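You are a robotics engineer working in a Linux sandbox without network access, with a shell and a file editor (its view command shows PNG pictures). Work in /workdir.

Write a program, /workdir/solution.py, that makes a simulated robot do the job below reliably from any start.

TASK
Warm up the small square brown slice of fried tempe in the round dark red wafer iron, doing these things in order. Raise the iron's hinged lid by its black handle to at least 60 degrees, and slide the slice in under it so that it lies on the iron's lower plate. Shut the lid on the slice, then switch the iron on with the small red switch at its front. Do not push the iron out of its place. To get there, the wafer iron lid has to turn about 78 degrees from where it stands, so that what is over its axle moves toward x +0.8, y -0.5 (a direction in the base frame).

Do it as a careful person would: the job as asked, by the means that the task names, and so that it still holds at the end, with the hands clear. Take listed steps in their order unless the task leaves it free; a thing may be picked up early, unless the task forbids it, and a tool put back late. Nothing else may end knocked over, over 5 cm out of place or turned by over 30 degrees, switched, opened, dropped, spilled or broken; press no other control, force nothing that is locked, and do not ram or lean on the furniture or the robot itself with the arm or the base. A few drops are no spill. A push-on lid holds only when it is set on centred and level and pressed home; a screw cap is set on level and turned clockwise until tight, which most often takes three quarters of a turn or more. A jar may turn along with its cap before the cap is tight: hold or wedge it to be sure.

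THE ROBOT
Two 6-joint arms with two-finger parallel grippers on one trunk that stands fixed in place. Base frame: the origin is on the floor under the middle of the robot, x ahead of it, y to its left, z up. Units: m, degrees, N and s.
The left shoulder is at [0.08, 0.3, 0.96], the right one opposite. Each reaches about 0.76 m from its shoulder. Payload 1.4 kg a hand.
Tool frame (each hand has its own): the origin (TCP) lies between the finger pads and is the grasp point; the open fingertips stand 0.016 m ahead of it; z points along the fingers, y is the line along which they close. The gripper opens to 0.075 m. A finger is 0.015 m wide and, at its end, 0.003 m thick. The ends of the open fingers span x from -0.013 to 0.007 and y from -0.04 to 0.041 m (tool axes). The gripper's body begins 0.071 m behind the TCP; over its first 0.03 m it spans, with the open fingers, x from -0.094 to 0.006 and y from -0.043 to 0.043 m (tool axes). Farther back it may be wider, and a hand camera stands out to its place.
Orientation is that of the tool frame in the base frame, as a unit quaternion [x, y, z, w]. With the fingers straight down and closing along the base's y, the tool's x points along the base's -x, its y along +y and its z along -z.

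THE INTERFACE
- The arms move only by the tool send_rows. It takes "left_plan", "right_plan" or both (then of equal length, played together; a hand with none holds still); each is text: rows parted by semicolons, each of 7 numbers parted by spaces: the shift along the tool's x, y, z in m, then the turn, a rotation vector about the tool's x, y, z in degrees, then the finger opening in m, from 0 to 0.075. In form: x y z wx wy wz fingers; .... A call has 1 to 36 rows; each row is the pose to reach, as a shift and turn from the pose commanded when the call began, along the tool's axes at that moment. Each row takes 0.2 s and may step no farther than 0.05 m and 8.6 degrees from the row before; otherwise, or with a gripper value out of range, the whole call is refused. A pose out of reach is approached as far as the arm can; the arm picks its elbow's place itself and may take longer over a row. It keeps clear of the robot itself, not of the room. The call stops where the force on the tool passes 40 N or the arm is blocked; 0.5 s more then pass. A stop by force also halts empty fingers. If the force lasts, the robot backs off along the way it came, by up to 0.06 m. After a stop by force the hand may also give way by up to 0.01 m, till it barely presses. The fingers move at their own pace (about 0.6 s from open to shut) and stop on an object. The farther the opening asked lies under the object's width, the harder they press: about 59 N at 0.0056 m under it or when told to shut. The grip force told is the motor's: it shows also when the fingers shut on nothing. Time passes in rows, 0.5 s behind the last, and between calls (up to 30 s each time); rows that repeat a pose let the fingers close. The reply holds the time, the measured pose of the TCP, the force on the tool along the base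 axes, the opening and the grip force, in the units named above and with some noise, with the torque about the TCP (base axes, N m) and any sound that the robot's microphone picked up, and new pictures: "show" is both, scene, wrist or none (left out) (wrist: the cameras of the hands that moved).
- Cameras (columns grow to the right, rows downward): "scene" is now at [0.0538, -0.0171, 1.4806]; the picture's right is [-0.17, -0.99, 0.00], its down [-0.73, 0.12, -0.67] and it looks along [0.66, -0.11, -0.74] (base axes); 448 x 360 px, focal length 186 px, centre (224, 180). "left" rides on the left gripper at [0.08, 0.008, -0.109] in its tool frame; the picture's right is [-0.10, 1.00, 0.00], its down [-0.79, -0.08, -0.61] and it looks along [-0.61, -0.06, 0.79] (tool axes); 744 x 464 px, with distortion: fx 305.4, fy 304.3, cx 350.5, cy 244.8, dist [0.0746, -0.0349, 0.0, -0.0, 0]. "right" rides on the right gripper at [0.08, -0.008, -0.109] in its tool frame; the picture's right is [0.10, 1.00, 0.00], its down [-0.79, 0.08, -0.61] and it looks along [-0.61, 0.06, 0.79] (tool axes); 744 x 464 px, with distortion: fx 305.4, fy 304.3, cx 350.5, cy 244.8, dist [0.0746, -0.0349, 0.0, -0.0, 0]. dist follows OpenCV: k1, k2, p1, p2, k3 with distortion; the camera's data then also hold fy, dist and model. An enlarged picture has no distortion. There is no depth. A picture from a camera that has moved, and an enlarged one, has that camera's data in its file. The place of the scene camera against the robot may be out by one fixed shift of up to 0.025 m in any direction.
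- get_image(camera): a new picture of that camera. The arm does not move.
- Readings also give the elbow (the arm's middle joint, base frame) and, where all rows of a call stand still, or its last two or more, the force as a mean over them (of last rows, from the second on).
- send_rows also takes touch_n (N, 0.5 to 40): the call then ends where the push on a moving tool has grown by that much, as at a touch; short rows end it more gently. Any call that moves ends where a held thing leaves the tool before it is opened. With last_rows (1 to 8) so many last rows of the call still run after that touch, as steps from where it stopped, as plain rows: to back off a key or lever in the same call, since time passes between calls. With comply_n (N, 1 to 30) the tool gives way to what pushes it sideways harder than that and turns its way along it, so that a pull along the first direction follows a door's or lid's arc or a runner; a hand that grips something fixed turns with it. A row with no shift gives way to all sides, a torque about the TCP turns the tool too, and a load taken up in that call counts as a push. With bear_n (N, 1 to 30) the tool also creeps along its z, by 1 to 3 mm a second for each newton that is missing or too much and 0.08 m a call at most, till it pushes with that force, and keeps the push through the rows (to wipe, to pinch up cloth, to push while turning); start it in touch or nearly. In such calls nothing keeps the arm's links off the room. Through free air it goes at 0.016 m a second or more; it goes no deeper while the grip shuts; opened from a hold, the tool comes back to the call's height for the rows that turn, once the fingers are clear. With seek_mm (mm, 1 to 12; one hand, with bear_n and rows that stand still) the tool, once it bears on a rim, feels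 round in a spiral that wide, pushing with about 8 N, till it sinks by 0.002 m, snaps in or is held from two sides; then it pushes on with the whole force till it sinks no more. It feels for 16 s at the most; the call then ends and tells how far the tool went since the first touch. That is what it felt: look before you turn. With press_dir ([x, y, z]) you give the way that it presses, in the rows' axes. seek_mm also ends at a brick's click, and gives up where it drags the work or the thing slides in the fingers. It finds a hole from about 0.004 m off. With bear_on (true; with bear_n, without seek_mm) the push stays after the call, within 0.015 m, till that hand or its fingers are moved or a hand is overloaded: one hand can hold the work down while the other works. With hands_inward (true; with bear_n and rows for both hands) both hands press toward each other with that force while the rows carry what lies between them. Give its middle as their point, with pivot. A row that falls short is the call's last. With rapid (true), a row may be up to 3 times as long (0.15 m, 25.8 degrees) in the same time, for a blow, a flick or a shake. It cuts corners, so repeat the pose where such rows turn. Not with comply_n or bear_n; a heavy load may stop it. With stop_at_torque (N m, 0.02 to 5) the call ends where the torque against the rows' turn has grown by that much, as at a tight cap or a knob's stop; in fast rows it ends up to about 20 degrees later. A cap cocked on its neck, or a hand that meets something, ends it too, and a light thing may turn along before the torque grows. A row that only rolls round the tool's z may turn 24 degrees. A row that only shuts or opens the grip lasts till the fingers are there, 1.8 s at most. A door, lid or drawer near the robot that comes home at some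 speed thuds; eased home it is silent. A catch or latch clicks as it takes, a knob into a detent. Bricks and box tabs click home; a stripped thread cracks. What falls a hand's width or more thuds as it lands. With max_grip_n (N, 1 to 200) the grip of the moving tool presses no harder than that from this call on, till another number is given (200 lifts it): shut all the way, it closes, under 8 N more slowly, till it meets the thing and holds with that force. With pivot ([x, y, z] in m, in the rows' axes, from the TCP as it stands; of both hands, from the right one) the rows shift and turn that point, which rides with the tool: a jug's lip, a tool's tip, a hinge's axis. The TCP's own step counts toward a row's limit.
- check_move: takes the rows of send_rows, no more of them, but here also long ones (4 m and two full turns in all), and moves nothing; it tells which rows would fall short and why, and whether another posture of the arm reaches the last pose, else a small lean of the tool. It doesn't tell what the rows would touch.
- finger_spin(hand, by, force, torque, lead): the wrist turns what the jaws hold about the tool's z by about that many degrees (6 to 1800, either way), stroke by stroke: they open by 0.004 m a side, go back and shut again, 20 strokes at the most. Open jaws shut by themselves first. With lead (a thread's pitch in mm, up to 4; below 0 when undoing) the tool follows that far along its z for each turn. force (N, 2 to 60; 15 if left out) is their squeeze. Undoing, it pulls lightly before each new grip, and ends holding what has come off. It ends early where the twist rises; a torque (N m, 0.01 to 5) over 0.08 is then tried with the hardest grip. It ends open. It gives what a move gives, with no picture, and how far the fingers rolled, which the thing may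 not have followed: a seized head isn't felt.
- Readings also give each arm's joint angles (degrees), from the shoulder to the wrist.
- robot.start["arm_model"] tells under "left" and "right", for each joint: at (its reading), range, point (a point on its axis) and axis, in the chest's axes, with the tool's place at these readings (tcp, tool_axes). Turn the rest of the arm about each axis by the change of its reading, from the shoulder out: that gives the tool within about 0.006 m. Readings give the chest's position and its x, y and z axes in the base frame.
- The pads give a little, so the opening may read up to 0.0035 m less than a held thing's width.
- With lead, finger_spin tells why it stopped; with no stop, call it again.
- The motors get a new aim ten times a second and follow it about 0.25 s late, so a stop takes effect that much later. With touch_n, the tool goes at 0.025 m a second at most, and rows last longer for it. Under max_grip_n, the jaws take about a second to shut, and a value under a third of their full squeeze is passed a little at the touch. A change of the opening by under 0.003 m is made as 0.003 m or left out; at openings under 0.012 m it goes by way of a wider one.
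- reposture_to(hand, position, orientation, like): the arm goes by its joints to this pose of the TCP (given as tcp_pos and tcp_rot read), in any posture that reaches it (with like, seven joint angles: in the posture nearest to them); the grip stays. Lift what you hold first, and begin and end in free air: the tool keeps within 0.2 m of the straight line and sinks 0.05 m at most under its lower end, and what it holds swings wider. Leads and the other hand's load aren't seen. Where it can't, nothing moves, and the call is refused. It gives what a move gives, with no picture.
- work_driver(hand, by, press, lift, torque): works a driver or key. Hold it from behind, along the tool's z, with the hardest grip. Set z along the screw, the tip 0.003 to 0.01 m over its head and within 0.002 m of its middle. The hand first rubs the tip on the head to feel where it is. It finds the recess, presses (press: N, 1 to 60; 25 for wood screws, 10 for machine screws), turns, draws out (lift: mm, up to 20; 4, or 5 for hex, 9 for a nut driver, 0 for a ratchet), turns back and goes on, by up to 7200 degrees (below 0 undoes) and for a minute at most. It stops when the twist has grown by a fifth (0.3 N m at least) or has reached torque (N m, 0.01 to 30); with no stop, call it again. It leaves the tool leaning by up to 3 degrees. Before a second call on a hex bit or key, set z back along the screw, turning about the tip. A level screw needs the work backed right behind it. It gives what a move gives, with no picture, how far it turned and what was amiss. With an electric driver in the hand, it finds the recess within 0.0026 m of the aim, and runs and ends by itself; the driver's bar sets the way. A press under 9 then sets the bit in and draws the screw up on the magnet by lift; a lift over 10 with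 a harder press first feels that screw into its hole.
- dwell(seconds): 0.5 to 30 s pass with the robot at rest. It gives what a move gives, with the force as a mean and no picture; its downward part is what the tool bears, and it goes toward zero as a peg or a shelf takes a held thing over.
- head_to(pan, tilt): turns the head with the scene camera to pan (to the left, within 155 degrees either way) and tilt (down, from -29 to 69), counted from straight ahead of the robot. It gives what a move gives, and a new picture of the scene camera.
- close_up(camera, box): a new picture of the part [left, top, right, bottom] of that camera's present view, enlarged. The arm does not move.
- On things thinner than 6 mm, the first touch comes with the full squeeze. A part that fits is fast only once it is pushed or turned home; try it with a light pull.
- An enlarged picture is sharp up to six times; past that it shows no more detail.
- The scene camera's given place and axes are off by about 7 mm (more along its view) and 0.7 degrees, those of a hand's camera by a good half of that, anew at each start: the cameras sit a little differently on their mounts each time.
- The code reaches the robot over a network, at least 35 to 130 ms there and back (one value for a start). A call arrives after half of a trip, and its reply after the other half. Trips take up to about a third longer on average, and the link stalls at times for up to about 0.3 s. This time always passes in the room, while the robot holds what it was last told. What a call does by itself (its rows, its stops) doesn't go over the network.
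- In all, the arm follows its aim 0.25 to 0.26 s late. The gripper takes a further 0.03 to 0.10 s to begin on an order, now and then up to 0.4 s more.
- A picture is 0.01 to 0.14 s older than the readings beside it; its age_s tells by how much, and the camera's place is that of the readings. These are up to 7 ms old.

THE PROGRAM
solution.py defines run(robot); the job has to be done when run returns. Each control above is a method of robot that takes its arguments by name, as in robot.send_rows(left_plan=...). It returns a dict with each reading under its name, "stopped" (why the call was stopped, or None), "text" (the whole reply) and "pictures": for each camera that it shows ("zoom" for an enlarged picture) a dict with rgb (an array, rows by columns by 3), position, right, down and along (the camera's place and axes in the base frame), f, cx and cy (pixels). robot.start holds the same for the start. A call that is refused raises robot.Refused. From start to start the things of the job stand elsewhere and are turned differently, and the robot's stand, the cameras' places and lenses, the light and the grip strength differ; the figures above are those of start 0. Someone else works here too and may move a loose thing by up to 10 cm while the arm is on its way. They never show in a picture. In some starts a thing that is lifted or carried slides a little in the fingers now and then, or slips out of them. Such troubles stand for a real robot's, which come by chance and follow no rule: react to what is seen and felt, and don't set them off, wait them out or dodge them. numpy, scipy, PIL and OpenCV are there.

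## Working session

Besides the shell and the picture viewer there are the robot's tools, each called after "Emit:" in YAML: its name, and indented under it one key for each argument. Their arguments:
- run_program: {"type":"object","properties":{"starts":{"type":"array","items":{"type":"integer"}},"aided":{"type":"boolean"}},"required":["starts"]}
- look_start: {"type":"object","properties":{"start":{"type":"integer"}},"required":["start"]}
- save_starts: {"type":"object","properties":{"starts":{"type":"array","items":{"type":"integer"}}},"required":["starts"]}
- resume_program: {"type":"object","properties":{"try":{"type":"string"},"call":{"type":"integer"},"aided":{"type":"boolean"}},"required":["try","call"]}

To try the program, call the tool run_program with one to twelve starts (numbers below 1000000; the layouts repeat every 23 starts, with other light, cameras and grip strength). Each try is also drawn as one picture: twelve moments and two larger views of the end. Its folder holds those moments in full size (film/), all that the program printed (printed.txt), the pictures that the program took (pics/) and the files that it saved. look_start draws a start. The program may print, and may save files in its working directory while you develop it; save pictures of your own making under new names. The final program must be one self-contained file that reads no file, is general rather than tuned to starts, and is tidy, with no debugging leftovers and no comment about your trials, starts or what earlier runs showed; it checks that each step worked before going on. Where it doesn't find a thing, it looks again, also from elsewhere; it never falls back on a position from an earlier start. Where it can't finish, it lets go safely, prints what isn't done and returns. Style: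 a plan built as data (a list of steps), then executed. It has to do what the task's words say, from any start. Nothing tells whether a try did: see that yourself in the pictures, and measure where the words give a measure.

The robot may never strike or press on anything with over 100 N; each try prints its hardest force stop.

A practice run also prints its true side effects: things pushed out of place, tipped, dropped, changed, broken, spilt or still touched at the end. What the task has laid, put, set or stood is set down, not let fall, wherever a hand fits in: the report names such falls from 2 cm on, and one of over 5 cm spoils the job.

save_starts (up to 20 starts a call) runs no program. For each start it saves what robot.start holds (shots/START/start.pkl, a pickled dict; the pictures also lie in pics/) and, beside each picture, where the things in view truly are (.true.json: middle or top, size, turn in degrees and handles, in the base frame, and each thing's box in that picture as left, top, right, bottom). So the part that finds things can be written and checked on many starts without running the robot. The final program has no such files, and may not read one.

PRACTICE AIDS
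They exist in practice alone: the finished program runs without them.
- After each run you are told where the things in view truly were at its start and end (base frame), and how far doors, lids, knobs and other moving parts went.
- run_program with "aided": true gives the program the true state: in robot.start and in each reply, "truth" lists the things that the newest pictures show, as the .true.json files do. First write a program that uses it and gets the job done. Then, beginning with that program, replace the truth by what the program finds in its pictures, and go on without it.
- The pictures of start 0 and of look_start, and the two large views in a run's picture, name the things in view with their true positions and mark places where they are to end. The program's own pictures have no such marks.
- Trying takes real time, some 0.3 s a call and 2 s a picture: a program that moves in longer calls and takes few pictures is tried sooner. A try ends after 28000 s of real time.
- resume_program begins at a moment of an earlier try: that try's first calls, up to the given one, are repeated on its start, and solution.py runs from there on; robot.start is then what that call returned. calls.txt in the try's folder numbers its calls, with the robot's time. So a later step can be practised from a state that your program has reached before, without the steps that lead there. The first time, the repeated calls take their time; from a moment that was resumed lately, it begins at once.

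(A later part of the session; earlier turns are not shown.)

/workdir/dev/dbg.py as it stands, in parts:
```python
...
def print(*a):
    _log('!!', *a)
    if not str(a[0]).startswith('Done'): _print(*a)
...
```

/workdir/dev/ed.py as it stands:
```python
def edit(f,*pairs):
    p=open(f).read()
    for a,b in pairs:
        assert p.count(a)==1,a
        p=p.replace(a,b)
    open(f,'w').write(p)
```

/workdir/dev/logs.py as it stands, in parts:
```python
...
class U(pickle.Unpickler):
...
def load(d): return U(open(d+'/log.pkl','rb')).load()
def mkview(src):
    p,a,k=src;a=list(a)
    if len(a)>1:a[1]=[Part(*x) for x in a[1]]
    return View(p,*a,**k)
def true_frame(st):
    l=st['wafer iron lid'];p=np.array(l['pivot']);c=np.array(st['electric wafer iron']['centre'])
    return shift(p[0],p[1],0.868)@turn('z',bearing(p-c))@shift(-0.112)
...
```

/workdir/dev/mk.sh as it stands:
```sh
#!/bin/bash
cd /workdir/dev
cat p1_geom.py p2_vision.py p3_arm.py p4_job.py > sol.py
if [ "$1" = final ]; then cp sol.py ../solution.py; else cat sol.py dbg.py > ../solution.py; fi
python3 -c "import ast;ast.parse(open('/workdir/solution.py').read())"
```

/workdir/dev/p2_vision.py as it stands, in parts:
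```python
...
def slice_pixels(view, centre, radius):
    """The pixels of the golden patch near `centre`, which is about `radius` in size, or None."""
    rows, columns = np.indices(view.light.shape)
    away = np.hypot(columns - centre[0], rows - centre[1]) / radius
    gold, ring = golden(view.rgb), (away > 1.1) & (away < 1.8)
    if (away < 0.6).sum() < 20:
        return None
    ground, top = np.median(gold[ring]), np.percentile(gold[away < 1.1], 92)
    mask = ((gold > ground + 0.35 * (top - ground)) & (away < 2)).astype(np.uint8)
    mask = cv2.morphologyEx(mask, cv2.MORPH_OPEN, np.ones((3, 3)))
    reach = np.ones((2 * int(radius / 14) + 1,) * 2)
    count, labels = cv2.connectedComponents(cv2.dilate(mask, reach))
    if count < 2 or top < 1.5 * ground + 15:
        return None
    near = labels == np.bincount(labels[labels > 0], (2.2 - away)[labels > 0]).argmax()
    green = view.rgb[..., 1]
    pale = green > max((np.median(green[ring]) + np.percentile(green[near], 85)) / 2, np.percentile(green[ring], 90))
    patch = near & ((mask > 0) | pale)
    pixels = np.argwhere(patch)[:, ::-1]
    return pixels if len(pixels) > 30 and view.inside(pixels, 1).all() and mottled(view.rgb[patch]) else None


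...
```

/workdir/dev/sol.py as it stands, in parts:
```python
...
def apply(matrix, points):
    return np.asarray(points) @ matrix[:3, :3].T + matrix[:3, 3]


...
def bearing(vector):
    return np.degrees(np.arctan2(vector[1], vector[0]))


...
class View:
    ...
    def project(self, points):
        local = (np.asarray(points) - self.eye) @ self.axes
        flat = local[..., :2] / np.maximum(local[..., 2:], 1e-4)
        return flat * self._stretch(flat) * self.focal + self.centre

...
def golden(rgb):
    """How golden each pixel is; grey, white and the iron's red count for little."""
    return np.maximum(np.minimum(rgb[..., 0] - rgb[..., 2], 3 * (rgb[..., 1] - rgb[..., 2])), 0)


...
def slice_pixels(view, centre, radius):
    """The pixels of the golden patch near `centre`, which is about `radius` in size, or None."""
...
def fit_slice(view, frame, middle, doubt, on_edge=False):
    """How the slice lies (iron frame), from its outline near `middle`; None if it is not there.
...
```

```bash
cd /workdir/dev && cat p4_job.py
```

```text
# ----------------------------------------------------------------------- job

LID_OPEN, LID_ENOUGH, LID_SHUT = 77.0, 66.0, 3.0
HANDLE_FORCE, HANDLE_GAPS, HANDLE_OPENING = 7.0, (0.008, 0.034), 0.05
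SLICE_FORCE, SLICE_GAPS = 3.5, (0.022, 0.052)
PICK_PITCH = 46.0
CARRY_HEIGHT = 0.095
FREE_PUSH, STEADIED_PUSH = 12.0, 26.0


def on_plate(middle):
    return norm(middle[:2]) < PLATE_RADIUS - norm(SLICE_SIZE[:2]) / 2 and middle[2] > PLATE_HEIGHT


def before_switch(back, height=0.0):
    """The hand (iron frame) with its shut fingertips `back` from the rocker."""
    return tool_pose(SWITCH_TOUCH + (-back, 0, height), -5, 18, 90, TIP_MIDDLE)


class Job:
    """What is known of the scene, and the steps that change it."""

    def __init__(self, robot):
        self.robot = robot
        self.left, self.right = Arm(robot, "left"), Arm(robot, "right")
        self.scene = None       # the head's present view
        self.frame = None       # the iron's pose as the head sees it
        self.lid = 0.0
        self.slice = None       # its middle in the iron's frame, where it was last seen
        self.picked_at = None   # the left hand's pose when it took the slice
        self.switched_on = False

    # -- looking with the head

    def head_close_up(self, point, radius):
        reply = self.robot.close_up(camera="scene", box=self.scene.box_round(point, radius))
        return View(reply["pictures"]["zoom"])

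    def head_views(self):
        """The head's present view, then views with the head turned elsewhere."""
        pan, tilt = self.robot.start["head pan, tilt"]
        for aside, down in ((0, 0), (25, 0), (-25, 0), (0, -18), (0, 14)):
            reply = self.robot.head_to(pan=pan + aside, tilt=min(tilt + down, 68))
            self.scene = View(reply["pictures"]["scene"])
            yield self.scene

    def note_iron(self, sighting):
        """Keeps the head's sighting, and shifts what the hands know by as much."""
        for arm in (self.left, self.right):
            arm.iron = sighting.frame if self.frame is None else arm.iron @ inv(self.frame) @ sighting.frame
        self.frame, self.lid = sighting.frame, sighting.lid

    def find_iron(self):
        for view in self.head_views():
            for guess in red_blobs(view):
                close = self.head_close_up(guess, 0.2)
                for lid in sorted({self.lid, 0, 25, 50, 75, 95}, key=lambda angle: abs(angle - self.lid)):
                    sighting = search_iron(close, lid)
                    if sighting.share > 0.72 and sighting.count > 100:
                        return self.note_iron(sighting)
        raise Failed("the wafer iron is not to be seen")

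    def watch_iron(self):
        """Measures the iron's place and its lid's angle anew."""
        view = self.head_close_up(apply(self.frame, (0, 0, 0.1)), 0.2)
        sighting = fit_iron(view, self.frame, self.lid, self.frame[:3, 3], (0.01, 0.3, 3, 15), FAR_SEARCH)
        if sighting.share > 0.65:
            self.note_iron(sighting)
        else:
            self.find_iron()

    def find_slice(self):
        for _ in self.head_views():
            for sideways in (0.1, -0.1, 0.3):
                close = self.head_close_up(apply(self.frame, (-0.08, sideways, 0)), 0.2)
                for lying in find_slices(close, self.frame):
                    self.slice = lying.middle
                    return
        raise Failed("the slice is not to be seen")

    # -- looking with a hand

    def ready_hands(self):
        """Lifts both hands over the counter's height and squares each camera with its fingers."""
        for arm in (self.left, self.right):
            arm.move(shift(z=0.08) @ arm.command, arm.near_body(0.27, 0.11, 0, 65), opening=WIDE, hold=0)
            for heading, pitch in ((0, 25), (-15, 12), (15, 12), (0, 0)):
                view = arm.look(arm.near_body(0.36, 0.16, heading, pitch))
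                offset, agreement = camera_offset(view, arm.tool, arm.gap)
                if agreement > 0.6:
                    arm.offset = arm.offset + offset
                    break

    def sight_iron(self, arm, viewpoint):
        """Finds the iron with a hand's camera from `viewpoint` (iron frame) or from near it."""
        for back, aside in ((0, 0), (0.05, 0), (0.05, 12), (0.05, -12)):
            view = arm.look(arm.at(viewpoint @ shift(z=-back) @ turn("x", aside)))
            starts = [slide_iron(view, arm.frame @ turn("z", yaw), self.lid, 90)[1] for yaw in (0, -10, 10)]
            best = max((fit_iron(view, start, self.lid, arm.tool[:3, 3], (0.025, 6, 6, 1), FAR_SEARCH)
                        for start in starts), key=lambda sighting: sighting.share * min(sighting.count, 150))
            if best.share > 0.65 and best.count > 100:
                arm.note_frame(best.frame, self.frame)
                return view
        raise Failed(f"the {arm.side} hand does not see the iron")

    def track_iron(self, arm, view, lid_doubt=1.0):
        """Refines what a hand knows of the iron; gives the lid's angle, or None if it is lost."""
        best = None
        for reaches in (NEAR_SEARCH, FAR_SEARCH):
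            sighting = fit_iron(view, arm.frame, self.lid, arm.tool[:3, 3], (0.006, 1.5, 1.5, lid_doubt), reaches)
            best = sighting if best is None or sighting.share > best.share else best
            if best.share > 0.7:
                break
        if best.share < 0.4 or best.count < 30:
            return None
        arm.note_frame(best.frame, self.frame)
        return best.lid

    def home_in(self, arm, target, see, tolerance, grounded=False, run_up=0.0):
        """Brings the tool to `target()` (iron frame), correcting by eye along the axes that are off.

        A `grounded` tool has a surface under it, so it cannot be too low.  With a `run_up` it comes
        from the iron's front each time, so that the joints' friction always holds it back alike.
        """
        aim = arm.lag @ arm.at(target())
        for _ in range(5):
            see(arm.look(shift(*-run_up * arm.frame[:3, 0]) @ aim, aim, step=0.008))
            error = (target() - arm.place)[:3, 3]
            error[2] = min(error[2], 0) if grounded else error[2]
            off = np.abs(error) / tolerance
            if (off < 1).all():
                return
            aim = shift(*arm.frame[:3, :3] @ (error * (off >= 1))) @ arm.command
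        if (off > 2).any():
            raise Failed(f"the {arm.side} hand does not get to its place")

    # -- the lid

    def handle_pose(self, angle, back=0.0):
        """The right hand's hold on the handle with the lid at `angle`, drawn `back` to the side."""
        heading, pitch = np.interp(angle, (0, 70), (78, 90)), np.interp(angle, (0, 35), (13, 0))
        hold = tool_pose(HANDLE_GRIP, heading, pitch, -90) @ shift(-0.15 * back, 0, -back)
        return self.right.at(lid_pose(angle) @ hold)

    def take_handle(self):
        arm = self.right
        if distance(arm.tool, self.handle_pose(self.lid)) > 0.04:
            self.sight_iron(arm, tool_pose((-0.138, -0.12, 0.162), 80, 50))
            arm.move(shift(z=0.045) @ self.handle_pose(self.lid, 0.065), opening=HANDLE_OPENING, hold=0)
            self.track_iron(arm, arm.look(self.handle_pose(self.lid, 0.055), step=0.02))
            arm.move(self.handle_pose(self.lid), step=0.015)
        arm.grip(HANDLE_FORCE, *HANDLE_GAPS)

    def swing(self, end):
        angles = np.linspace(self.lid, end, int(abs(end - self.lid) / 3) + 2)[1:]
        self.right.move(*(self.handle_pose(angle) for angle in angles))
        self.lid = end

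    def raise_lid(self):
        """Swings the lid up; the open fingers stay round the handle, so that it cannot fall."""
        self.take_handle()
        self.swing(LID_OPEN)
        self.right.release(HANDLE_OPENING)

    def lid_is_open(self):
        self.watch_iron()
        return self.lid > LID_ENOUGH

    def shut_lid(self):
        """Swings the lid down and eases it over the last degrees by eye, with no push along the fingers."""
        arm = self.right
        if self.lid < LID_SHUT:
            return
        self.take_handle()
        self.swing(min(self.lid, 8.0))
        for _ in range(2):
            seen = self.track_iron(arm, arm.look(), lid_doubt=6)
            self.lid = self.lid if seen is None else seen
            if self.lid < 2:
                break
            drop = min(self.lid + 1, 12)
            slack = arm.command @ shift(z=(inv(arm.command) @ arm.tool)[2, 3])
            arm.move(arm.frame @ lid_pose(-drop) @ inv(arm.frame) @ slack, step=0.004)
            self.lid = max(self.lid - drop, 0)
        self.clear_right()

    def lid_is_shut(self):
        self.watch_iron()
        return self.lid < LID_SHUT

    # -- the slice

    def outward(self, point):
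        """The heading (iron frame) from the left shoulder to a point of the iron's frame."""
        return bearing(point - apply(inv(self.left.iron), self.left.joints.shoulder))

    def over_slice(self, heading, pitch, height=0.0, back=0.0):
        """The hand with its fingertips `height` over the slice's underside, drawn `back`."""
        corner = self.slice + (0, 0, height - HALF_THICKNESS)
        return tool_pose(corner, heading, pitch, point=TIP_CORNER) @ shift(z=-back)

    def choose_grasp(self, yaw):
        """Heading, pitch and opening to take the slice: square to it, in reach and clear of the iron."""
        solids = [solid for solid in iron_parts(self.lid) if solid.corners[:, 2].max() > self.slice[2] + HALF_THICKNESS]
        headings = self.outward(self.slice) + np.arange(-45, 76, 5)
        options = sorted((abs(wrap(heading - yaw, 90)) + 0.25 * abs(heading - headings.mean())
                          + 1.5 * abs(pitch - PICK_PITCH) + 600 * (0.065 - opening), heading, pitch, opening)
                         for heading in headings for pitch in PICK_PITCH + np.array([0, -4, 10])
                         for opening in (0.065, 0.05))
        for room, short in ((0.004, 0.001), (-0.002, 0.012)):
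            for _, heading, pitch, opening in options:
                way = [self.over_slice(heading, pitch, 0.002), self.over_slice(heading, pitch, 0.015, 0.06)]
                if all(clearance(hand, opening, solids) > room and self.left.shortfall(hand) < short for hand in way):
                    return heading, pitch, opening
        raise Failed("the slice lies where the hand cannot take it")

    def track_slice(self, view):
        lying = fit_slice(view, self.left.frame, self.slice, (0.006, 0.004))
        if lying is None or norm(lying.middle - self.slice) > 0.025:
            raise Failed("the slice is no longer where it was")
        self.slice = lying.middle

    def tip_slice_flat(self, yaw):
        """Strokes over a slice that stands on its edge, so that it falls flat, away from the robot."""
        arm, heading = self.left, self.outward(self.slice)
        across = turn("z", heading + wrap(yaw + 90 - heading, 180))[:3, 0]
        stroke = [shift(*way * across) @ self.over_slice(heading, PICK_PITCH, height)
                  for way, height in ((-0.035, 0.06), (-0.035, 0.016), (0.02, 0.016), (0.02, 0.08))]
        if min(clearance(hand, 0.0, iron_parts(self.lid)) for hand in stroke) < 0:
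            raise Failed("the slice stands on its edge against the iron")
        arm.move(*map(arm.at, stroke), opening=0.0, step=0.012, max_grip_n=20)
        arm.release(WIDE)

    def pick_slice(self):
        arm = self.left
        view = self.sight_iron(arm, self.over_slice(self.outward(self.slice) - 8, 50, 0.01, 0.13))
        seen = [lying for lying in find_slices(view, arm.frame, self.slice[2])
                if norm(lying.middle - self.slice) < 0.15]
        if not seen:
            raise Failed("the left hand does not see the slice")
        self.slice = seen[0].middle
        if seen[0].on_edge:
            self.tip_slice_flat(seen[0].yaw)
            raise Failed("the slice stood on its edge and has to be found anew")
        heading, pitch, opening = self.choose_grasp(seen[0].yaw)
        for height, back in ((0.015, 0.06), (0.012, 0.02)):
            self.track_slice(arm.look(arm.at(self.over_slice(heading, pitch, height, back)), opening=opening, step=0.02))
        self.home_in(arm, lambda: self.over_slice(heading, pitch, 0.002), self.track_slice,
                     (0.007, 0.007, 0.002), grounded=True)
        arm.grip(SLICE_FORCE, *SLICE_GAPS)
        self.picked_at, self.slice = arm.command, None
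        arm.move(shift(z=0.02) @ arm.command, step=0.01)

    def choose_place(self):
        """The hand's pose with its fingertips on the plate, as near the middle as it reaches."""
        arm, heading = self.left, self.outward(np.zeros(3))
        options = sorted((PICK_PITCH - pitch + 500 * short, short, pitch)
                         for short in np.arange(0, 0.0351, 0.005) for pitch in np.arange(PICK_PITCH, 33, -2))
        for _, short, pitch in options:
            hold = tool_pose(apply(turn("z", heading), (-short, 0, PLATE_HEIGHT)), heading, pitch, point=TIP_CORNER)
            if arm.shortfall(shift(z=0.02) @ hold) < 0.001:
                break
        return hold

    def set_down(self, hold):
        """Lowers the left hand until its fingertips are at the plate or the slice bears on it."""
        arm = self.left
        arm.move(arm.at(shift(z=0.016) @ hold), step=0.015)
        arm.move(arm.lag @ arm.at(hold), step=0.006)
        height = (arm.place - hold)[2, 3]
        for _ in range(4):
            if height < 0.003:
                break
            arm.move(shift(z=-min(height, 0.008)) @ arm.command, step=0.004)
            before, height = height, (arm.place - hold)[2, 3]
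            if before - height < 0.001:
                break
        if height > 0.018:
            raise Failed("the slice does not get down to the plate")

    def place_slice(self):
        """Lifts the slice just over the rim's height, slides it in under the lid and lets go on the plate."""
        arm, hold = self.left, self.choose_place()
        tip, aloft = apply(arm.place, TIP_CORNER), CARRY_HEIGHT - PLATE_HEIGHT
        arm.move(arm.at(shift(z=max(CARRY_HEIGHT - tip[2], 0)) @ arm.place), step=0.02, hold=0)
        if norm(tip[:2]) > IRON_RADIUS:
            self.track_iron(arm, arm.look(arm.at(shift(*0.165 * unit(tip[:2]), aloft) @ hold), step=0.02))
        over_plate = shift(*-0.02 * unit(hold[:2, 2]), aloft - 0.005) @ self.choose_place()
        if self.track_iron(arm, arm.look(arm.at(over_plate), step=0.02)) is None:
            raise Failed("the left hand has lost sight of the iron")
        hold = self.choose_place()
        self.set_down(shift(z=0.002) @ hold)
        arm.release(min(arm.gap + 0.022, WIDE))
        view = arm.look(arm.at(shift(z=0.012) @ hold @ shift(z=-0.06)), step=0.015)
        self.track_iron(arm, view)
        lying = fit_slice(view, arm.frame, apply(hold, TIP_CORNER) + (0, 0, HALF_THICKNESS), (0.03, 0.004))
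        self.slice = lying.middle if lying else None

    def load_slice(self):
        if not self.left.holding:
            self.find_slice()
            if on_plate(self.slice):
                return
            self.pick_slice()
        self.place_slice()
        self.left.withdraw()

    def slice_is_on_plate(self):
        if self.slice is None or not on_plate(self.slice):
            self.find_slice()
        return on_plate(self.slice)

    # -- the switch

    def push_rocker(self):
        """Pushes a little at a time, no harder than the iron stands; tells whether it clicked.

        The aim rises as the push grows, for the soft wrist would else let the fingertips slide down.
        """
        arm, lag, lead = self.left, self.left.lag, 0.0
        steadied = norm(self.right.place[:2, 3]) < IRON_RADIUS
        for depth in np.arange(-0.002, 0.03, 0.002):
            arm.move(lag @ arm.at(before_switch(-depth, lead)), step=0.004)
            if "click" in str(arm.reply.get("heard")):
                return True
            astray = apply(arm.place, TIP_MIDDLE) - SWITCH_TOUCH
            push = -arm.force @ arm.frame[:3, 0]
            if (np.abs(astray) > (0.006, 0.009, 0.008)).any() or push > (STEADIED_PUSH if steadied else FREE_PUSH):
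                break
            lead = max(depth - astray[0], 0)
        return False

    def switch_on(self):
        """Pushes the rocker's raised half with the shut fingertips of the left hand."""
        arm = self.left

        def see(view):
            if self.track_iron(arm, view) is None:
                raise Failed("the left hand has lost sight of the iron")
            return switch_is_on(view, arm.frame)

        arm.move(arm.at(before_switch(0.075, 0.08)), opening=0.0, max_grip_n=20, hold=0)
        self.sight_iron(arm, before_switch(0.062, 0.032))
        self.switched_on = see(arm.look(arm.at(before_switch(0.035, 0.006)), step=0.015))
        if not self.switched_on:
            self.home_in(arm, lambda: before_switch(0.011), see, (0.004, 0.003, 0.002), run_up=0.022)
            ready = arm.command
            clicked = self.push_rocker()
            seen = see(arm.look(ready, ready @ shift(z=-0.03), step=0.015))
            self.switched_on = clicked if seen is None else seen
        arm.withdraw()
        self.right.withdraw()

    def steady_iron(self):
        """Bears down and forward on the lid with the right hand, so that the iron stands a harder push."""
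        for forward, height, step in ((0, 0.05, 0.035), (0, -0.035, 0.008), (0.015, -0.035, 0.005)):
            point = (-forward, -0.015, LID_TOP + height)
            self.right.move(self.right.at(tool_pose(point, 55, 50, point=TIP_MIDDLE)), step=step)

    def iron_is_on(self):
        return self.switched_on and self.lid_is_shut()

    # -- letting go

    def clear_right(self):
        self.right.release(HANDLE_OPENING)
        self.right.withdraw()

    def clear_left(self):
        """Takes the left hand out of the way; a slice that it holds stays in it."""
        arm = self.left
        if not arm.holding:
            arm.release(max(arm.opening, min(arm.gap + 0.022, WIDE)))
        arm.withdraw()

    def put_slice_back(self):
        arm = self.left
        if arm.holding:
            arm.withdraw()
            arm.move(shift(z=0.1) @ self.picked_at, hold=0)
            arm.move(self.picked_at, step=0.015)
            arm.release(0.065)


# ---------------------------------------------------------------------- plan

Step = namedtuple("Step", "aim action check recovery tries")

PLAN = [
    Step("find the wafer iron", Job.find_iron, None, [], 1),
    Step("find the slice", Job.find_slice, None, [], 1),
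    Step("get the hands ready", Job.ready_hands, None, [], 2),
    Step("raise the lid", Job.raise_lid, Job.lid_is_open, [Job.clear_right, Job.watch_iron], 4),
    Step("lay the slice on the plate", Job.load_slice, Job.slice_is_on_plate, [Job.clear_left, Job.watch_iron], 6),
    Step("shut the lid", Job.shut_lid, Job.lid_is_shut, [Job.clear_right, Job.watch_iron], 3),
    Step("switch the iron on", Job.switch_on, Job.iron_is_on,
         [Job.clear_left, Job.clear_right, Job.watch_iron, Job.steady_iron], 4),
]
LET_GO = [Job.put_slice_back, Job.clear_left, Job.clear_right]


def attempt(job, action):
    """Runs one action or check, and tells whether it went well."""
    try:
        return action(job) is not False
    except (Failed, job.robot.Refused, QhullError, ValueError) as trouble:
        print(f"  {trouble}")
        return False


def carry_out(job, step):
    for _ in range(step.tries):
        if attempt(job, step.action) and (step.check is None or attempt(job, lambda job: bool(step.check(job)))):
            return True
        for action in step.recovery:
            attempt(job, action)
    return False


def run(robot):
    job = Job(robot)
    for index, step in enumerate(PLAN):
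        if not carry_out(job, step):
            for action in LET_GO:
                attempt(job, action)
            print("Not done: " + "; ".join(rest.aim for rest in PLAN[index:]) + ".")
            return
        print(f"Done: {step.aim}.")
```

```bash
cd /workdir/dev && cat t7.py logs.py dbg.py sm.py t6.py; ls /workdir /workdir/runs* | head -150
```

```text
from logs import *
ims=[]
for spec in sys.argv[1:]:
    d,ns=spec.split(':');L,F=load('/workdir/runs/'+d)
    for N in map(int,ns.split(',')):
        c=[f for f in F if f[1]==N and f[0]=='fit_slice'] or [f for f in F if f[1]==N]
        name,n,src,a,k,r,st=c[0];v=mkview(src);im=src[0]['rgb'][...,::-1].copy()
        if name=='fit_slice':
            frame,middle=a[:2];radius=0.025*v.focal[0]/norm(apply(frame,middle)-v.eye);c=v.project(apply(frame,middle))
            px=slice_pixels(v,c,radius)
            if px is not None:
                m=np.zeros(im.shape[:2],np.uint8);m[px[:,1],px[:,0]]=1
                cv2.drawContours(im,cv2.findContours(m,cv2.RETR_EXTERNAL,cv2.CHAIN_APPROX_NONE)[0],-1,(0,255,0),1)
        ims.append(cv2.resize(im[::-1,::-1],(558,348)))
while len(ims)%2: ims.append(ims[0]*0)
cv2.imwrite('/workdir/viz/a.png',np.vstack([np.hstack(ims[i:i+2]) for i in range(0,len(ims),2)]))
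import pickle,sys,importlib
import sol
from sol import *
class U(pickle.Unpickler):
    def find_class(s,m,n):
        if n in('Part','Sighting'): return getattr(sol,n)
        return super().find_class(m,n)
def load(d): return U(open(d+'/log.pkl','rb')).load()
def mkview(src):
    p,a,k=src;a=list(a)
    if len(a)>1:a[1]=[Part(*x) for x in a[1]]
    return View(p,*a,**k)
def true_frame(st):
    l=st['wafer iron lid'];p=np.array(l['pivot']);c=np.array(st['electric wafer iron']['centre'])
    return shift(p[0],p[1],0.868)@turn('z',bearing(p-c))@shift(-0.112)
def overlay(v,src,fr,lid,rocker=-12,S=1):
    im=src[0]['rgb'][...,::-1].copy();im=(255*(im/255.)**.6).astype(np.uint8)
    pts,solid,normals=red_borders(v,fr,lid);px=v.project(apply(fr,pts));pl,found=find_borders(v,px,normals,3)
    ok=found&(np.abs(((pl-px)*normals).sum(1))<1.5)
    for p,o,f in zip(px,ok,found):cv2.circle(im,tuple(int(round(x)) for x in p),1,(0,255,0) if o else (0,255,255) if f else (255,0,0),-1)
    return im[::-1,::-1].copy() if im.shape[1]>500 else cv2.resize(im,(744,464))


# ===================== development logging (not part of the program) =====================
import pickle as _pickle, time as _time, traceback as _tb
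np.set_printoptions(precision=1, suppress=True, linewidth=220)
_TEXT = []; _print = print
def _log(*a): _TEXT.append(' '.join(str(x) for x in a))
def print(*a):
    _log('!!', *a)
    if not str(a[0]).startswith('Done'): _print(*a)
_LOG = []; _FITS = []; _STATE = {}
class _Spy:
    def __init__(s, r):
        s._r = r; s.start = r.start; s.Refused = r.Refused; s.n = 0; s._truth(r.start)
    def _truth(s, rep):
        for t in rep.get('truth', []) or []: _STATE[t['name']] = t
    def __getattr__(s, name):
        def call(**k):
            rep = getattr(s._r, name)(**k); s.n += 1; s._truth(rep); _STATE['n'] = s.n
            _LOG.append((s.n, name, k, {a: b for a, b in rep.items() if a != 'pictures'}))
            extra = [f'{a}: {b}' for a, b in rep.items() if a not in s.start and a not in ('pictures', 'truth') and 'joints allow' not in a and 'times' not in a and 'mean force' not in a and 'stopped in' not in a]
            if name == 'send_rows':
                h = 'left' if 'left_plan' in k else 'right'
                tr = ''
                if 'wafer iron lid' in _STATE: tr = ' |lid %s sw %s sl %s' % (_STATE['wafer iron lid']['now'], _STATE.get('wafer iron switch', {}).get('now'), _STATE.get('fried tempe slice', {}).get('centre')) + _iron_moved()
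                _log('#%d t%.1f %s n%d' % (s.n, rep['t'], h[0], k[h + '_plan'].count(';') + 1), rep[h + '_tcp_pos'], 'F', rep[h + '_ft_force'], 'o', rep[h + '_opening'], rep[h + '_gripper_force'], 'q', np.round(rep[h + '_joint angles']).astype(int)[[0, 1, 3, 4, 5, 6]], rep['stopped'] or '', *extra, tr)
            elif extra and name != 'get_image': _log('#%d' % s.n, name, *extra)
            return rep
        return call
def _iron_moved():
    t = _STATE.get('electric wafer iron'); now = np.r_[np.array(t['centre']) * 1000, t['yaw']]
    d = now - _STATE.setdefault('first', now); last = _STATE.get('last', d * 0); _STATE['last'] = d
    return ' IRON %s' % d.round().astype(int) if np.abs(d - last).max() > 0.5 else ''
def _true_frame():
    l = _STATE.get('wafer iron lid')
    if not l: return None
    p = np.array(l['pivot']); c = np.array(_STATE['electric wafer iron']['centre'])
    return shift(p[0], p[1], 0.868) @ turn('z', bearing(p - c)) @ shift(-0.112)
def _wrap(cls, name, after):
    f = getattr(cls, name)
    def g(*a, **k):
        r = f(*a, **k); after(r, *a, **k); return r
    setattr(cls, name, g)
_View_init = View.__init__
def _vi(s, picture, *a, **k):
    _View_init(s, picture, *a, **k); s.src = (picture, a, k); s.n = _STATE.get('n', 0)
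View.__init__ = _vi
def _spyfn(name, show):
    f = globals()[name]
    def g(view, *a, **k):
        r = f(view, *a, **k); _FITS.append((name, view.n, view.src, a, k, r, dict(_STATE))); show(r, view, *a, **k); return r
    globals()[name] = g
def _show_iron(r, view, frame, lid, about, *a, **k):
    T = _true_frame(); s = ''
    if T is not None:
        E = T @ inv(r.frame); s = 'true-read rot %s pos %s' % (Rotation.from_matrix(E[:3, :3]).as_rotvec(degrees=True), (apply(E, about) - about) * 1000)
    _log('    iron@%d share %.2f n %d lid %.1f tcp %s moved %s' % (view.n, r.share, r.count, r.lid, apply(inv(r.frame), about) * 1000, (apply(inv(r.frame), about) - apply(inv(frame), about)) * 1000), s)
def _show_slice(r, view, frame, middle, *a, **k):
    T = _true_frame(); s = ''
    if T is not None and r and 'fried tempe slice' in _STATE:
        t = _STATE['fried tempe slice']; s = 'err %s yaw %.0f' % ((r[0] - apply(inv(T), t['centre'])) * 1000, wrap(r[1] + bearing(T[:, 0]) - t['yaw'], 180))
    _log('    slice@%d' % view.n, middle * 1000, '->', (r[0] * 1000, round(r[1]), *[round(float(x), 2) for x in r[2:]]) if r else None, s)
_spyfn('fit_iron', _show_iron); _spyfn('fit_slice', _show_slice)
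_spyfn('camera_offset', lambda r, view, *a: _log('    offset@%d' % view.n, r[0] * 1000, '%.2f' % r[1]))
_spyfn('switch_is_on', lambda r, view, *a: _log('    switch@%d' % view.n, r))
_spyfn('spot_slices', lambda r, view, *a, **k: None)
for _n in [n for n in vars(Job) if not n.startswith('_') and callable(getattr(Job, n))]:
    if _n in globals().get('_QUIET', ('head_close_up', 'head_views', 'handle_pose', 'outward', 'swing', 'note_iron', 'track_iron', 'track_slice', 'over_slice', 'choose_place', 'sight_iron')): continue
    def _mk(f, n):
        def g(*a, **k):
            r = f(*a, **k); _log('<', n, '' if r is None else r); return r
        return g
    setattr(Job, _n, _mk(getattr(Job, _n), _n))
PLAN = [st._replace(action=getattr(Job, st.action.__name__), check=st.check and getattr(Job, st.check.__name__)) for st in PLAN]
_wrap(Joints, 'learn', lambda r, j, *a: _STATE.__setitem__('errors', np.r_[np.degrees(j.errors[:6]), j.errors[6:] * 1000]))
_run = run
def run(robot):
    try: _run(_Spy(robot))
    except Exception: print(_tb.format_exc())
    finally:
        open('log.txt', 'w').write('\n'.join(_TEXT) + '\n')
        seen = {}
        fits = [(n, i, seen.setdefault(id(src[0]), ({a: b for a, b in src[0].items()}, tuple(list(map(tuple, x)) if isinstance(x, list) else x for x in src[1]), src[2])), a, k, tuple(r) if isinstance(r, tuple) else r, st) for n, i, src, a, k, r, st in _FITS]
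        _pickle.dump((_LOG, fits), open('log.pkl', 'wb'))
import sys,re,glob
for d in sorted(sum((glob.glob('/workdir/runs/'+a+'*') for a in sys.argv[1:]),[]),key=lambda d:(d.split('/')[-1][:3],int(d.split('start')[1]))):
    try: L=open(d+'/log.txt').read().splitlines()
    except OSError: print(d,'no log');continue
    out=[];n=0;iron=[]
    for l in L:
        m=re.match(r'#(\d+) t([\d.]+)',l)
        if m: n,t=m.groups()
        if l.startswith('!!') and 'Done:' not in l: out.append('@%s %s'%(n,l[3:].strip()[:90]))
        if l.startswith('<') and l.strip().endswith('False'): out.append('@%s %s'%(n,l))
        m=re.search(r'IRON (\[.*\])',l)
        if m: iron.append('@%s%s'%(n,re.sub(r'\s+',' ',m.group(1))))
        m=re.search(r'heard: ([a-z ,]*)',l)
        if m and m.group(1).strip()!='click': out.append('@%s heard %s'%(n,m.group(1)))
    sh=[float(x) for x in re.findall(r'iron@\d+ share ([\d.]+)','\n'.join(L))]
    print(d.split('/')[-1],'calls',n,'t',t,'done',sum('Done:' in l for l in L),'iron',' '.join(iron[-3:]),'|',' ; '.join(out))
from logs import *
import glob
np.set_printoptions(precision=1,suppress=True,linewidth=200)
def fit(view,frame,middle,doubt,corners0):
    radius = 0.025 * view.focal[0] / norm(apply(frame, middle) - view.eye)
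    pixels = slice_pixels(view, view.project(apply(frame, middle)), radius)
    if pixels is None: return None
    seen = extent(pixels)
    def cost(x):
        corners = apply(frame @ shift(*x[:3]) @ turn("z", x[3]), corners0)
        mm = (extent(view.project(corners)) - seen) / radius * 25
        return np.r_[mm, 2 * (x[:3] - middle) / (doubt[0], doubt[0], doubt[1])]
    f = min((least_squares(cost, np.r_[middle, yaw], x_scale=(0.005, 0.005, 0.005, 10), loss="soft_l1", max_nfev=30) for yaw in range(0, 180, 45)), key=lambda r: r.cost)
    return f.x[:3]*1000,round(f.x[3]),round(np.sqrt(np.mean(f.fun[:-3] ** 2)),2)
UP=apply(turn('x',90),SLICE)
for d in ('019_start120','019_start116','019_start121'):
  L,F=load('/workdir/runs/'+d);c=0
  for name,n,src,a,k,r,st in F:
    if name=='fit_slice' and c<18:
        c+=1;v=mkview(src);frame,middle,doubt=a
        t=st['fried tempe slice'];T=true_frame(st)
        print(d,n,v.size,middle*1000,'flat',fit(v,frame,middle,doubt,SLICE),'up',fit(v,frame,middle+(0,0,0.011),doubt,UP),'true',apply(inv(T),t['centre'])*1000)
/workdir:
dev
pics
runs
shots
solution.py
start0
viz

/workdir/runs:
004_start0
005_start0
006_start0
007_start0
007_start1
007_start10
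007_start11
007_start2
007_start3
007_start4
007_start5
007_start6
007_start7
007_start8
007_start9
008_start0
009_start0
010_start0
011_start0
012_start12
012_start19
013_start0
013_start17
013_start19
013_start3
013_start7
013_start8
014_start101
014_start102
014_start103
014_start104
014_start105
014_start106
014_start107
014_start108
014_start110
014_start112
015_start108
016_start116
016_start117
016_start119
016_start120
016_start121
016_start136
017_start106
017_start117
017_start119
017_start120
017_start121
017_start136
018_start105
018_start106
018_start108
018_start117
019_start116
019_start117
019_start119
019_start120
019_start121
019_start136
020_start120
021_start120
```

```bash
cd /workdir/dev && nproc && cat > t8.py <<'EOF'
from logs import *
import glob
out=[]
for d in sorted(glob.glob('/workdir/runs/01[3-9]*')+glob.glob('/workdir/runs/02*')):
    try: L,F=load(d)
    except Exception as e: print(d,e); continue
    for name,n,src,a,k,r,st in F:
        if name=='fit_slice' and 'fried tempe slice' in st and 'wafer iron lid' in st:
            t=st['fried tempe slice'];T=true_frame(st)
            out.append((d.split('/')[-1],n,src,a,k,r,apply(inv(T),t['centre']),t['yaw']-bearing(T[:,0])))
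print(len(out))
pickle.dump(out,open('/tmp/slicefits.pkl','wb'))
EOF
python3 t8.py; ls -la /tmp/slicefits.pkl
```

```text
2
/workdir/runs/015_start108 [Errno 2] No such file or directory: '/workdir/runs/015_start108/log.pkl'
/workdir/runs/016_start117 [Errno 2] No such file or directory: '/workdir/runs/016_start117/log.pkl'
/workdir/runs/016_start121 [Errno 2] No such file or directory: '/workdir/runs/016_start121/log.pkl'
473
-rw-r--r-- 1 agent agent 330816059 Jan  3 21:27 /tmp/slicefits.pkl
```

```bash
cd /workdir/dev && cat > t9.py <<'EOF'
from logs import *
import sol
np.set_printoptions(precision=1,suppress=True,linewidth=200)
D=U(open('/tmp/slicefits.pkl','rb')).load()
res=[]
for i,(d,n,src,a,k,r,true,yaw) in enumerate(D):
    if src[0]['rgb'].shape[1]<700: continue
    if norm(a[1]-true)>0.03: continue
    v=mkview(src)
    r2=sol.fit_slice(v,*a,**k)
    if len(a)>3 and a[3]: continue
    res.append((i,d,n,None if r2 is None else r2.misfit,None if r2 is None else (r2.middle-true)*1000))
pickle.dump(res,open('/tmp/t9_%s.pkl'%sys.argv[1],'wb'))
m=np.array([x[3] for x in res if x[3] is not None]);e=np.array([x[4] for x in res if x[3] is not None])
print(len(res),'none',[(x[0],x[1],x[2]) for x in res if x[3] is None])
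print('misfit pct',np.percentile(m,(50,75,90,95,99,100)).round(2).tolist(),'err rms',np.sqrt((e*e).mean(0)),'mean',e.mean(0))
for x in sorted([x for x in res if x[3]],key=lambda x:-x[3])[:14]: print(x[0],x[1],x[2],round(x[3],2),x[4])
EOF
./mk.sh; time python3 t9.py base
```

```text
228 none [(463, '021_start120', 46)]
misfit pct [0.4, 0.49, 0.61, 0.69, 0.88, 2.29] err rms [3.1 3.4 2.5] mean [ 1.1  1.2 -0.6]
471 021_start120 62 2.29 [-2.5 -4.1 -1.1]
470 021_start120 60 2.18 [-2.9 -3.7 -1.1]
275 019_start116 31 0.89 [ 5.4  5.2 -1.1]
312 019_start119 61 0.88 [-2.3 14.1 -0.5]
276 019_start116 33 0.88 [ 6.3  5.1 -1.2]
147 016_start116 33 0.86 [ 5.3  4.6 -0.6]
146 016_start116 31 0.82 [ 4.   4.5 -0.5]
15 013_start17 31 0.81 [-3.5  1.3 -2.6]
76 014_start103 47 0.81 [ 7.6 -2.8 -4. ]
142 016_start116 25 0.7 [ 1.9  1.  -0.8]
104 014_start106 31 0.69 [ 2.2  7.5 -3.9]
314 019_start119 65 0.69 [-2.6  9.6  2.1]
272 019_start116 25 0.69 [ 2.4  0.9 -1.5]
157 016_start119 25 0.67 [ 6.   2.7 -3.2]
real	0m9.991s
user	0m9.009s
sys	0m0.899s
```

```bash
cd /workdir/dev && cat > t10.py <<'EOF'
from logs import *
import sol
D=U(open('/tmp/slicefits.pkl','rb')).load()
ims=[]
for i in map(int,sys.argv[1:]):
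    d,n,src,a,k,r,true,yaw=D[i];v=mkview(src);frame,middle=a[:2]
    radius=0.025*v.focal[0]/norm(apply(frame,middle)-v.eye);c=v.project(apply(frame,middle))
    rows, columns = np.indices(v.light.shape)
    away = np.hypot(columns - c[0], rows - c[1]) / radius
    gold, ring = golden(v.rgb), (away > 1.1) & (away < 1.8)
    ground, top = np.median(gold[ring]), np.percentile(gold[away < 1.1], 92)
    print(i,d,n,radius,ground,top)
    im=src[0]['rgb'][...,::-1].copy()
    px=sol.slice_pixels(v,c,radius)
    if px is not None:
        m=np.zeros(im.shape[:2],np.uint8);m[px[:,1],px[:,0]]=1
        cv2.drawContours(im,cv2.findContours(m,cv2.RETR_EXTERNAL,cv2.CHAIN_APPROX_NONE)[0],-1,(0,255,0),1)
    g=cv2.applyColorMap(np.clip((gold-ground)/(top-ground)*255,0,255).astype(np.uint8),cv2.COLORMAP_JET)
    R=int(radius*2)
    crop=lambda x:cv2.resize(cv2.getRectSubPix(x,(2*R,2*R),tuple(map(float,c)))[::-1,::-1],(280,280),interpolation=cv2.INTER_NEAREST)
    ims.append(np.vstack([crop(im),crop(g)]))
cv2.imwrite('/workdir/viz/a.png',np.hstack(ims))
EOF
python3 t10.py 463 470 471 275
```

```text
463 021_start120 46 49.36729158940946 2.0020113 31.887295
470 021_start120 60 49.72863073173144 2.1787634 32.05352
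471 021_start120 62 51.46687268609688 2.2964048 33.245003
275 019_start116 31 52.12250643521495 8.68154 37.624138
```

View /workdir/viz/a.png

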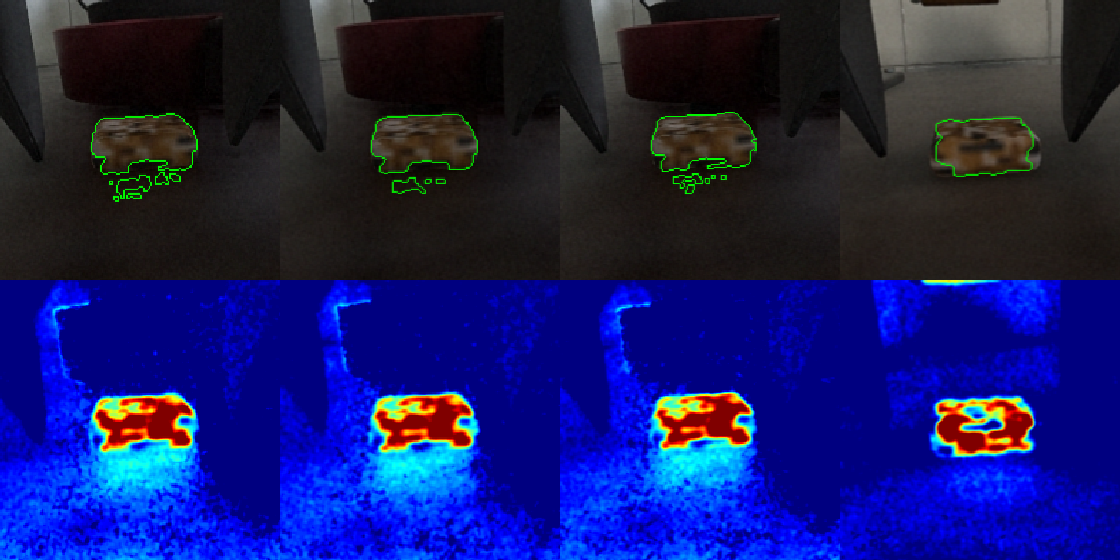

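```bash
cd /workdir/dev && sed -i 's/gold > ground + 0.35 \* (top - ground)/gold > (ground + top) \/ 2/' p2_vision.py && ./mk.sh && python3 t9.py half && python3 - <<'EOF'
import pickle,numpy as np
a={x[0]:x for x in pickle.load(open('/tmp/t9_base.pkl','rb'))};b={x[0]:x for x in pickle.load(open('/tmp/t9_half.pkl','rb'))}
d=np.array([b[i][4]-a[i][4] for i in a if a[i][3] and b[i][3]])
print(d.mean(0),d.std(0),np.abs(d).max(0))
EOF
cat t3.py; ls /workdir/shots | wc -l
```

```text
228 none []
misfit pct [0.45, 0.59, 0.74, 0.8, 0.94, 1.0] err rms [6.4 4.9 3.8] mean [ 4.8  1.8 -2.4]
193 017_start106 37 1.0 [ 9.1  1.1 -6.1]
276 019_start116 33 0.97 [ 9.4  7.  -2. ]
146 016_start116 31 0.95 [ 8.1  6.8 -1.5]
275 019_start116 31 0.91 [ 8.5  6.9 -1.9]
313 019_start119 63 0.9 [-2.7 13.3  1.3]
15 013_start17 31 0.9 [-1.6  5.7 -3.8]
147 016_start116 33 0.87 [ 8.8  6.8 -1.6]
16 013_start17 45 0.86 [16.5 -1.9 -4.6]
207 017_start119 25 0.85 [14.   4.6 -8.7]
142 016_start116 25 0.84 [ 6.6  0.5 -4.2]
314 019_start119 65 0.82 [-1.2 13.9  1. ]
76 014_start103 47 0.8 [13.6 -5.1 -5.8]
301 019_start119 25 0.79 [12.5  3.6 -8.7]
196 017_start106 43 0.79 [ 4.2  7.6 -3. ]
[ 3.68100837  0.67439851 -1.76927993] [2.1698182  1.70430233 1.1096681 ] [17.41250977  9.54830334  6.14207646]
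from logs import *
import mont,sys
L,F=load(sys.argv[1]);ts=[];want=[int(x) for x in sys.argv[2:]]
for w in want:
    c=[f for f in F if f[0]=='fit_iron' and f[1]==w];name,n,src,a,k,r,st=max(c,key=lambda f:f[5][2])
    v=mkview(src);t=overlay(v,src,r[0],r[1],st.get('wafer iron switch',{}).get('now',-12));cv2.putText(t,'%d %.2f'%(n,r[2]),(5,20),0,0.6,(0,255,255),2);ts.append(t)
cv2.imwrite('../viz/a.png',mont.grid(ts,2))
23
```

```bash
cd /workdir/dev && python3 - <<'EOF'
from ed import edit
edit('p2_vision.py',
("""    mask = ((gold > (ground + top) / 2) & (away < 2)).astype(np.uint8)
    mask = cv2.morphologyEx(mask, cv2.MORPH_OPEN, np.ones((3, 3)))
    reach = np.ones((2 * int(radius / 14) + 1,) * 2)
    count, labels = cv2.connectedComponents(cv2.dilate(mask, reach))
""","""    core = ((gold > (ground + top) / 2) & (away < 2)).astype(np.uint8)
    core = cv2.morphologyEx(core, cv2.MORPH_OPEN, np.ones((3, 3)))
    reach = np.ones((2 * int(radius / 10) + 1,) * 2)
    count, labels = cv2.connectedComponents(cv2.dilate(core, reach))
"""),
("    patch = near & ((mask > 0) | pale)\n","    patch = near & ((gold > ground + 0.35 * (top - ground)) | pale)\n"))
EOF
./mk.sh; python3 t9.py hy && python3 - <<'EOF'
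import pickle,numpy as np
a={x[0]:x for x in pickle.load(open('/tmp/t9_base.pkl','rb'))};b={x[0]:x for x in pickle.load(open('/tmp/t9_hy.pkl','rb'))}
d=np.array([b[i][4]-a[i][4] for i in a if a[i][3] and b[i][3]])
print(d.mean(0),d.std(0),np.abs(d).max(0))
EOF
```

```text
228 none []
misfit pct [0.42, 0.52, 0.64, 0.69, 0.82, 0.89] err rms [3.1 3.5 2.6] mean [ 1.2  1.2 -0.6]
276 019_start116 33 0.89 [ 6.3  5.1 -1.2]
275 019_start116 31 0.83 [ 3.6  4.2 -0.7]
146 016_start116 31 0.82 [ 3.7  4.3 -0.4]
147 016_start116 33 0.82 [ 5.1  4.5 -0.6]
76 014_start103 47 0.81 [ 7.6 -2.8 -4. ]
312 019_start119 61 0.8 [-2.4 14.9 -0.7]
81 014_start104 27 0.79 [ 3.7 -1.1 -3.8]
313 019_start119 63 0.77 [-3.5 10.8  2. ]
229 017_start136 25 0.75 [ 2.2  1.5 -2.3]
176 016_start136 25 0.75 [ 2.3  0.6 -2.7]
435 019_start136 25 0.72 [ 2.   1.2 -2.5]
471 021_start120 62 0.69 [-2.2 -4.2 -1. ]
314 019_start119 65 0.69 [-2.7  9.5  2.1]
142 016_start116 25 0.69 [ 1.9  1.  -0.8]
[ 0.07241304  0.00989206 -0.04076722] [0.54884313 0.27726272 0.29722164] [2.73117899 1.62890604 1.48243478]
```

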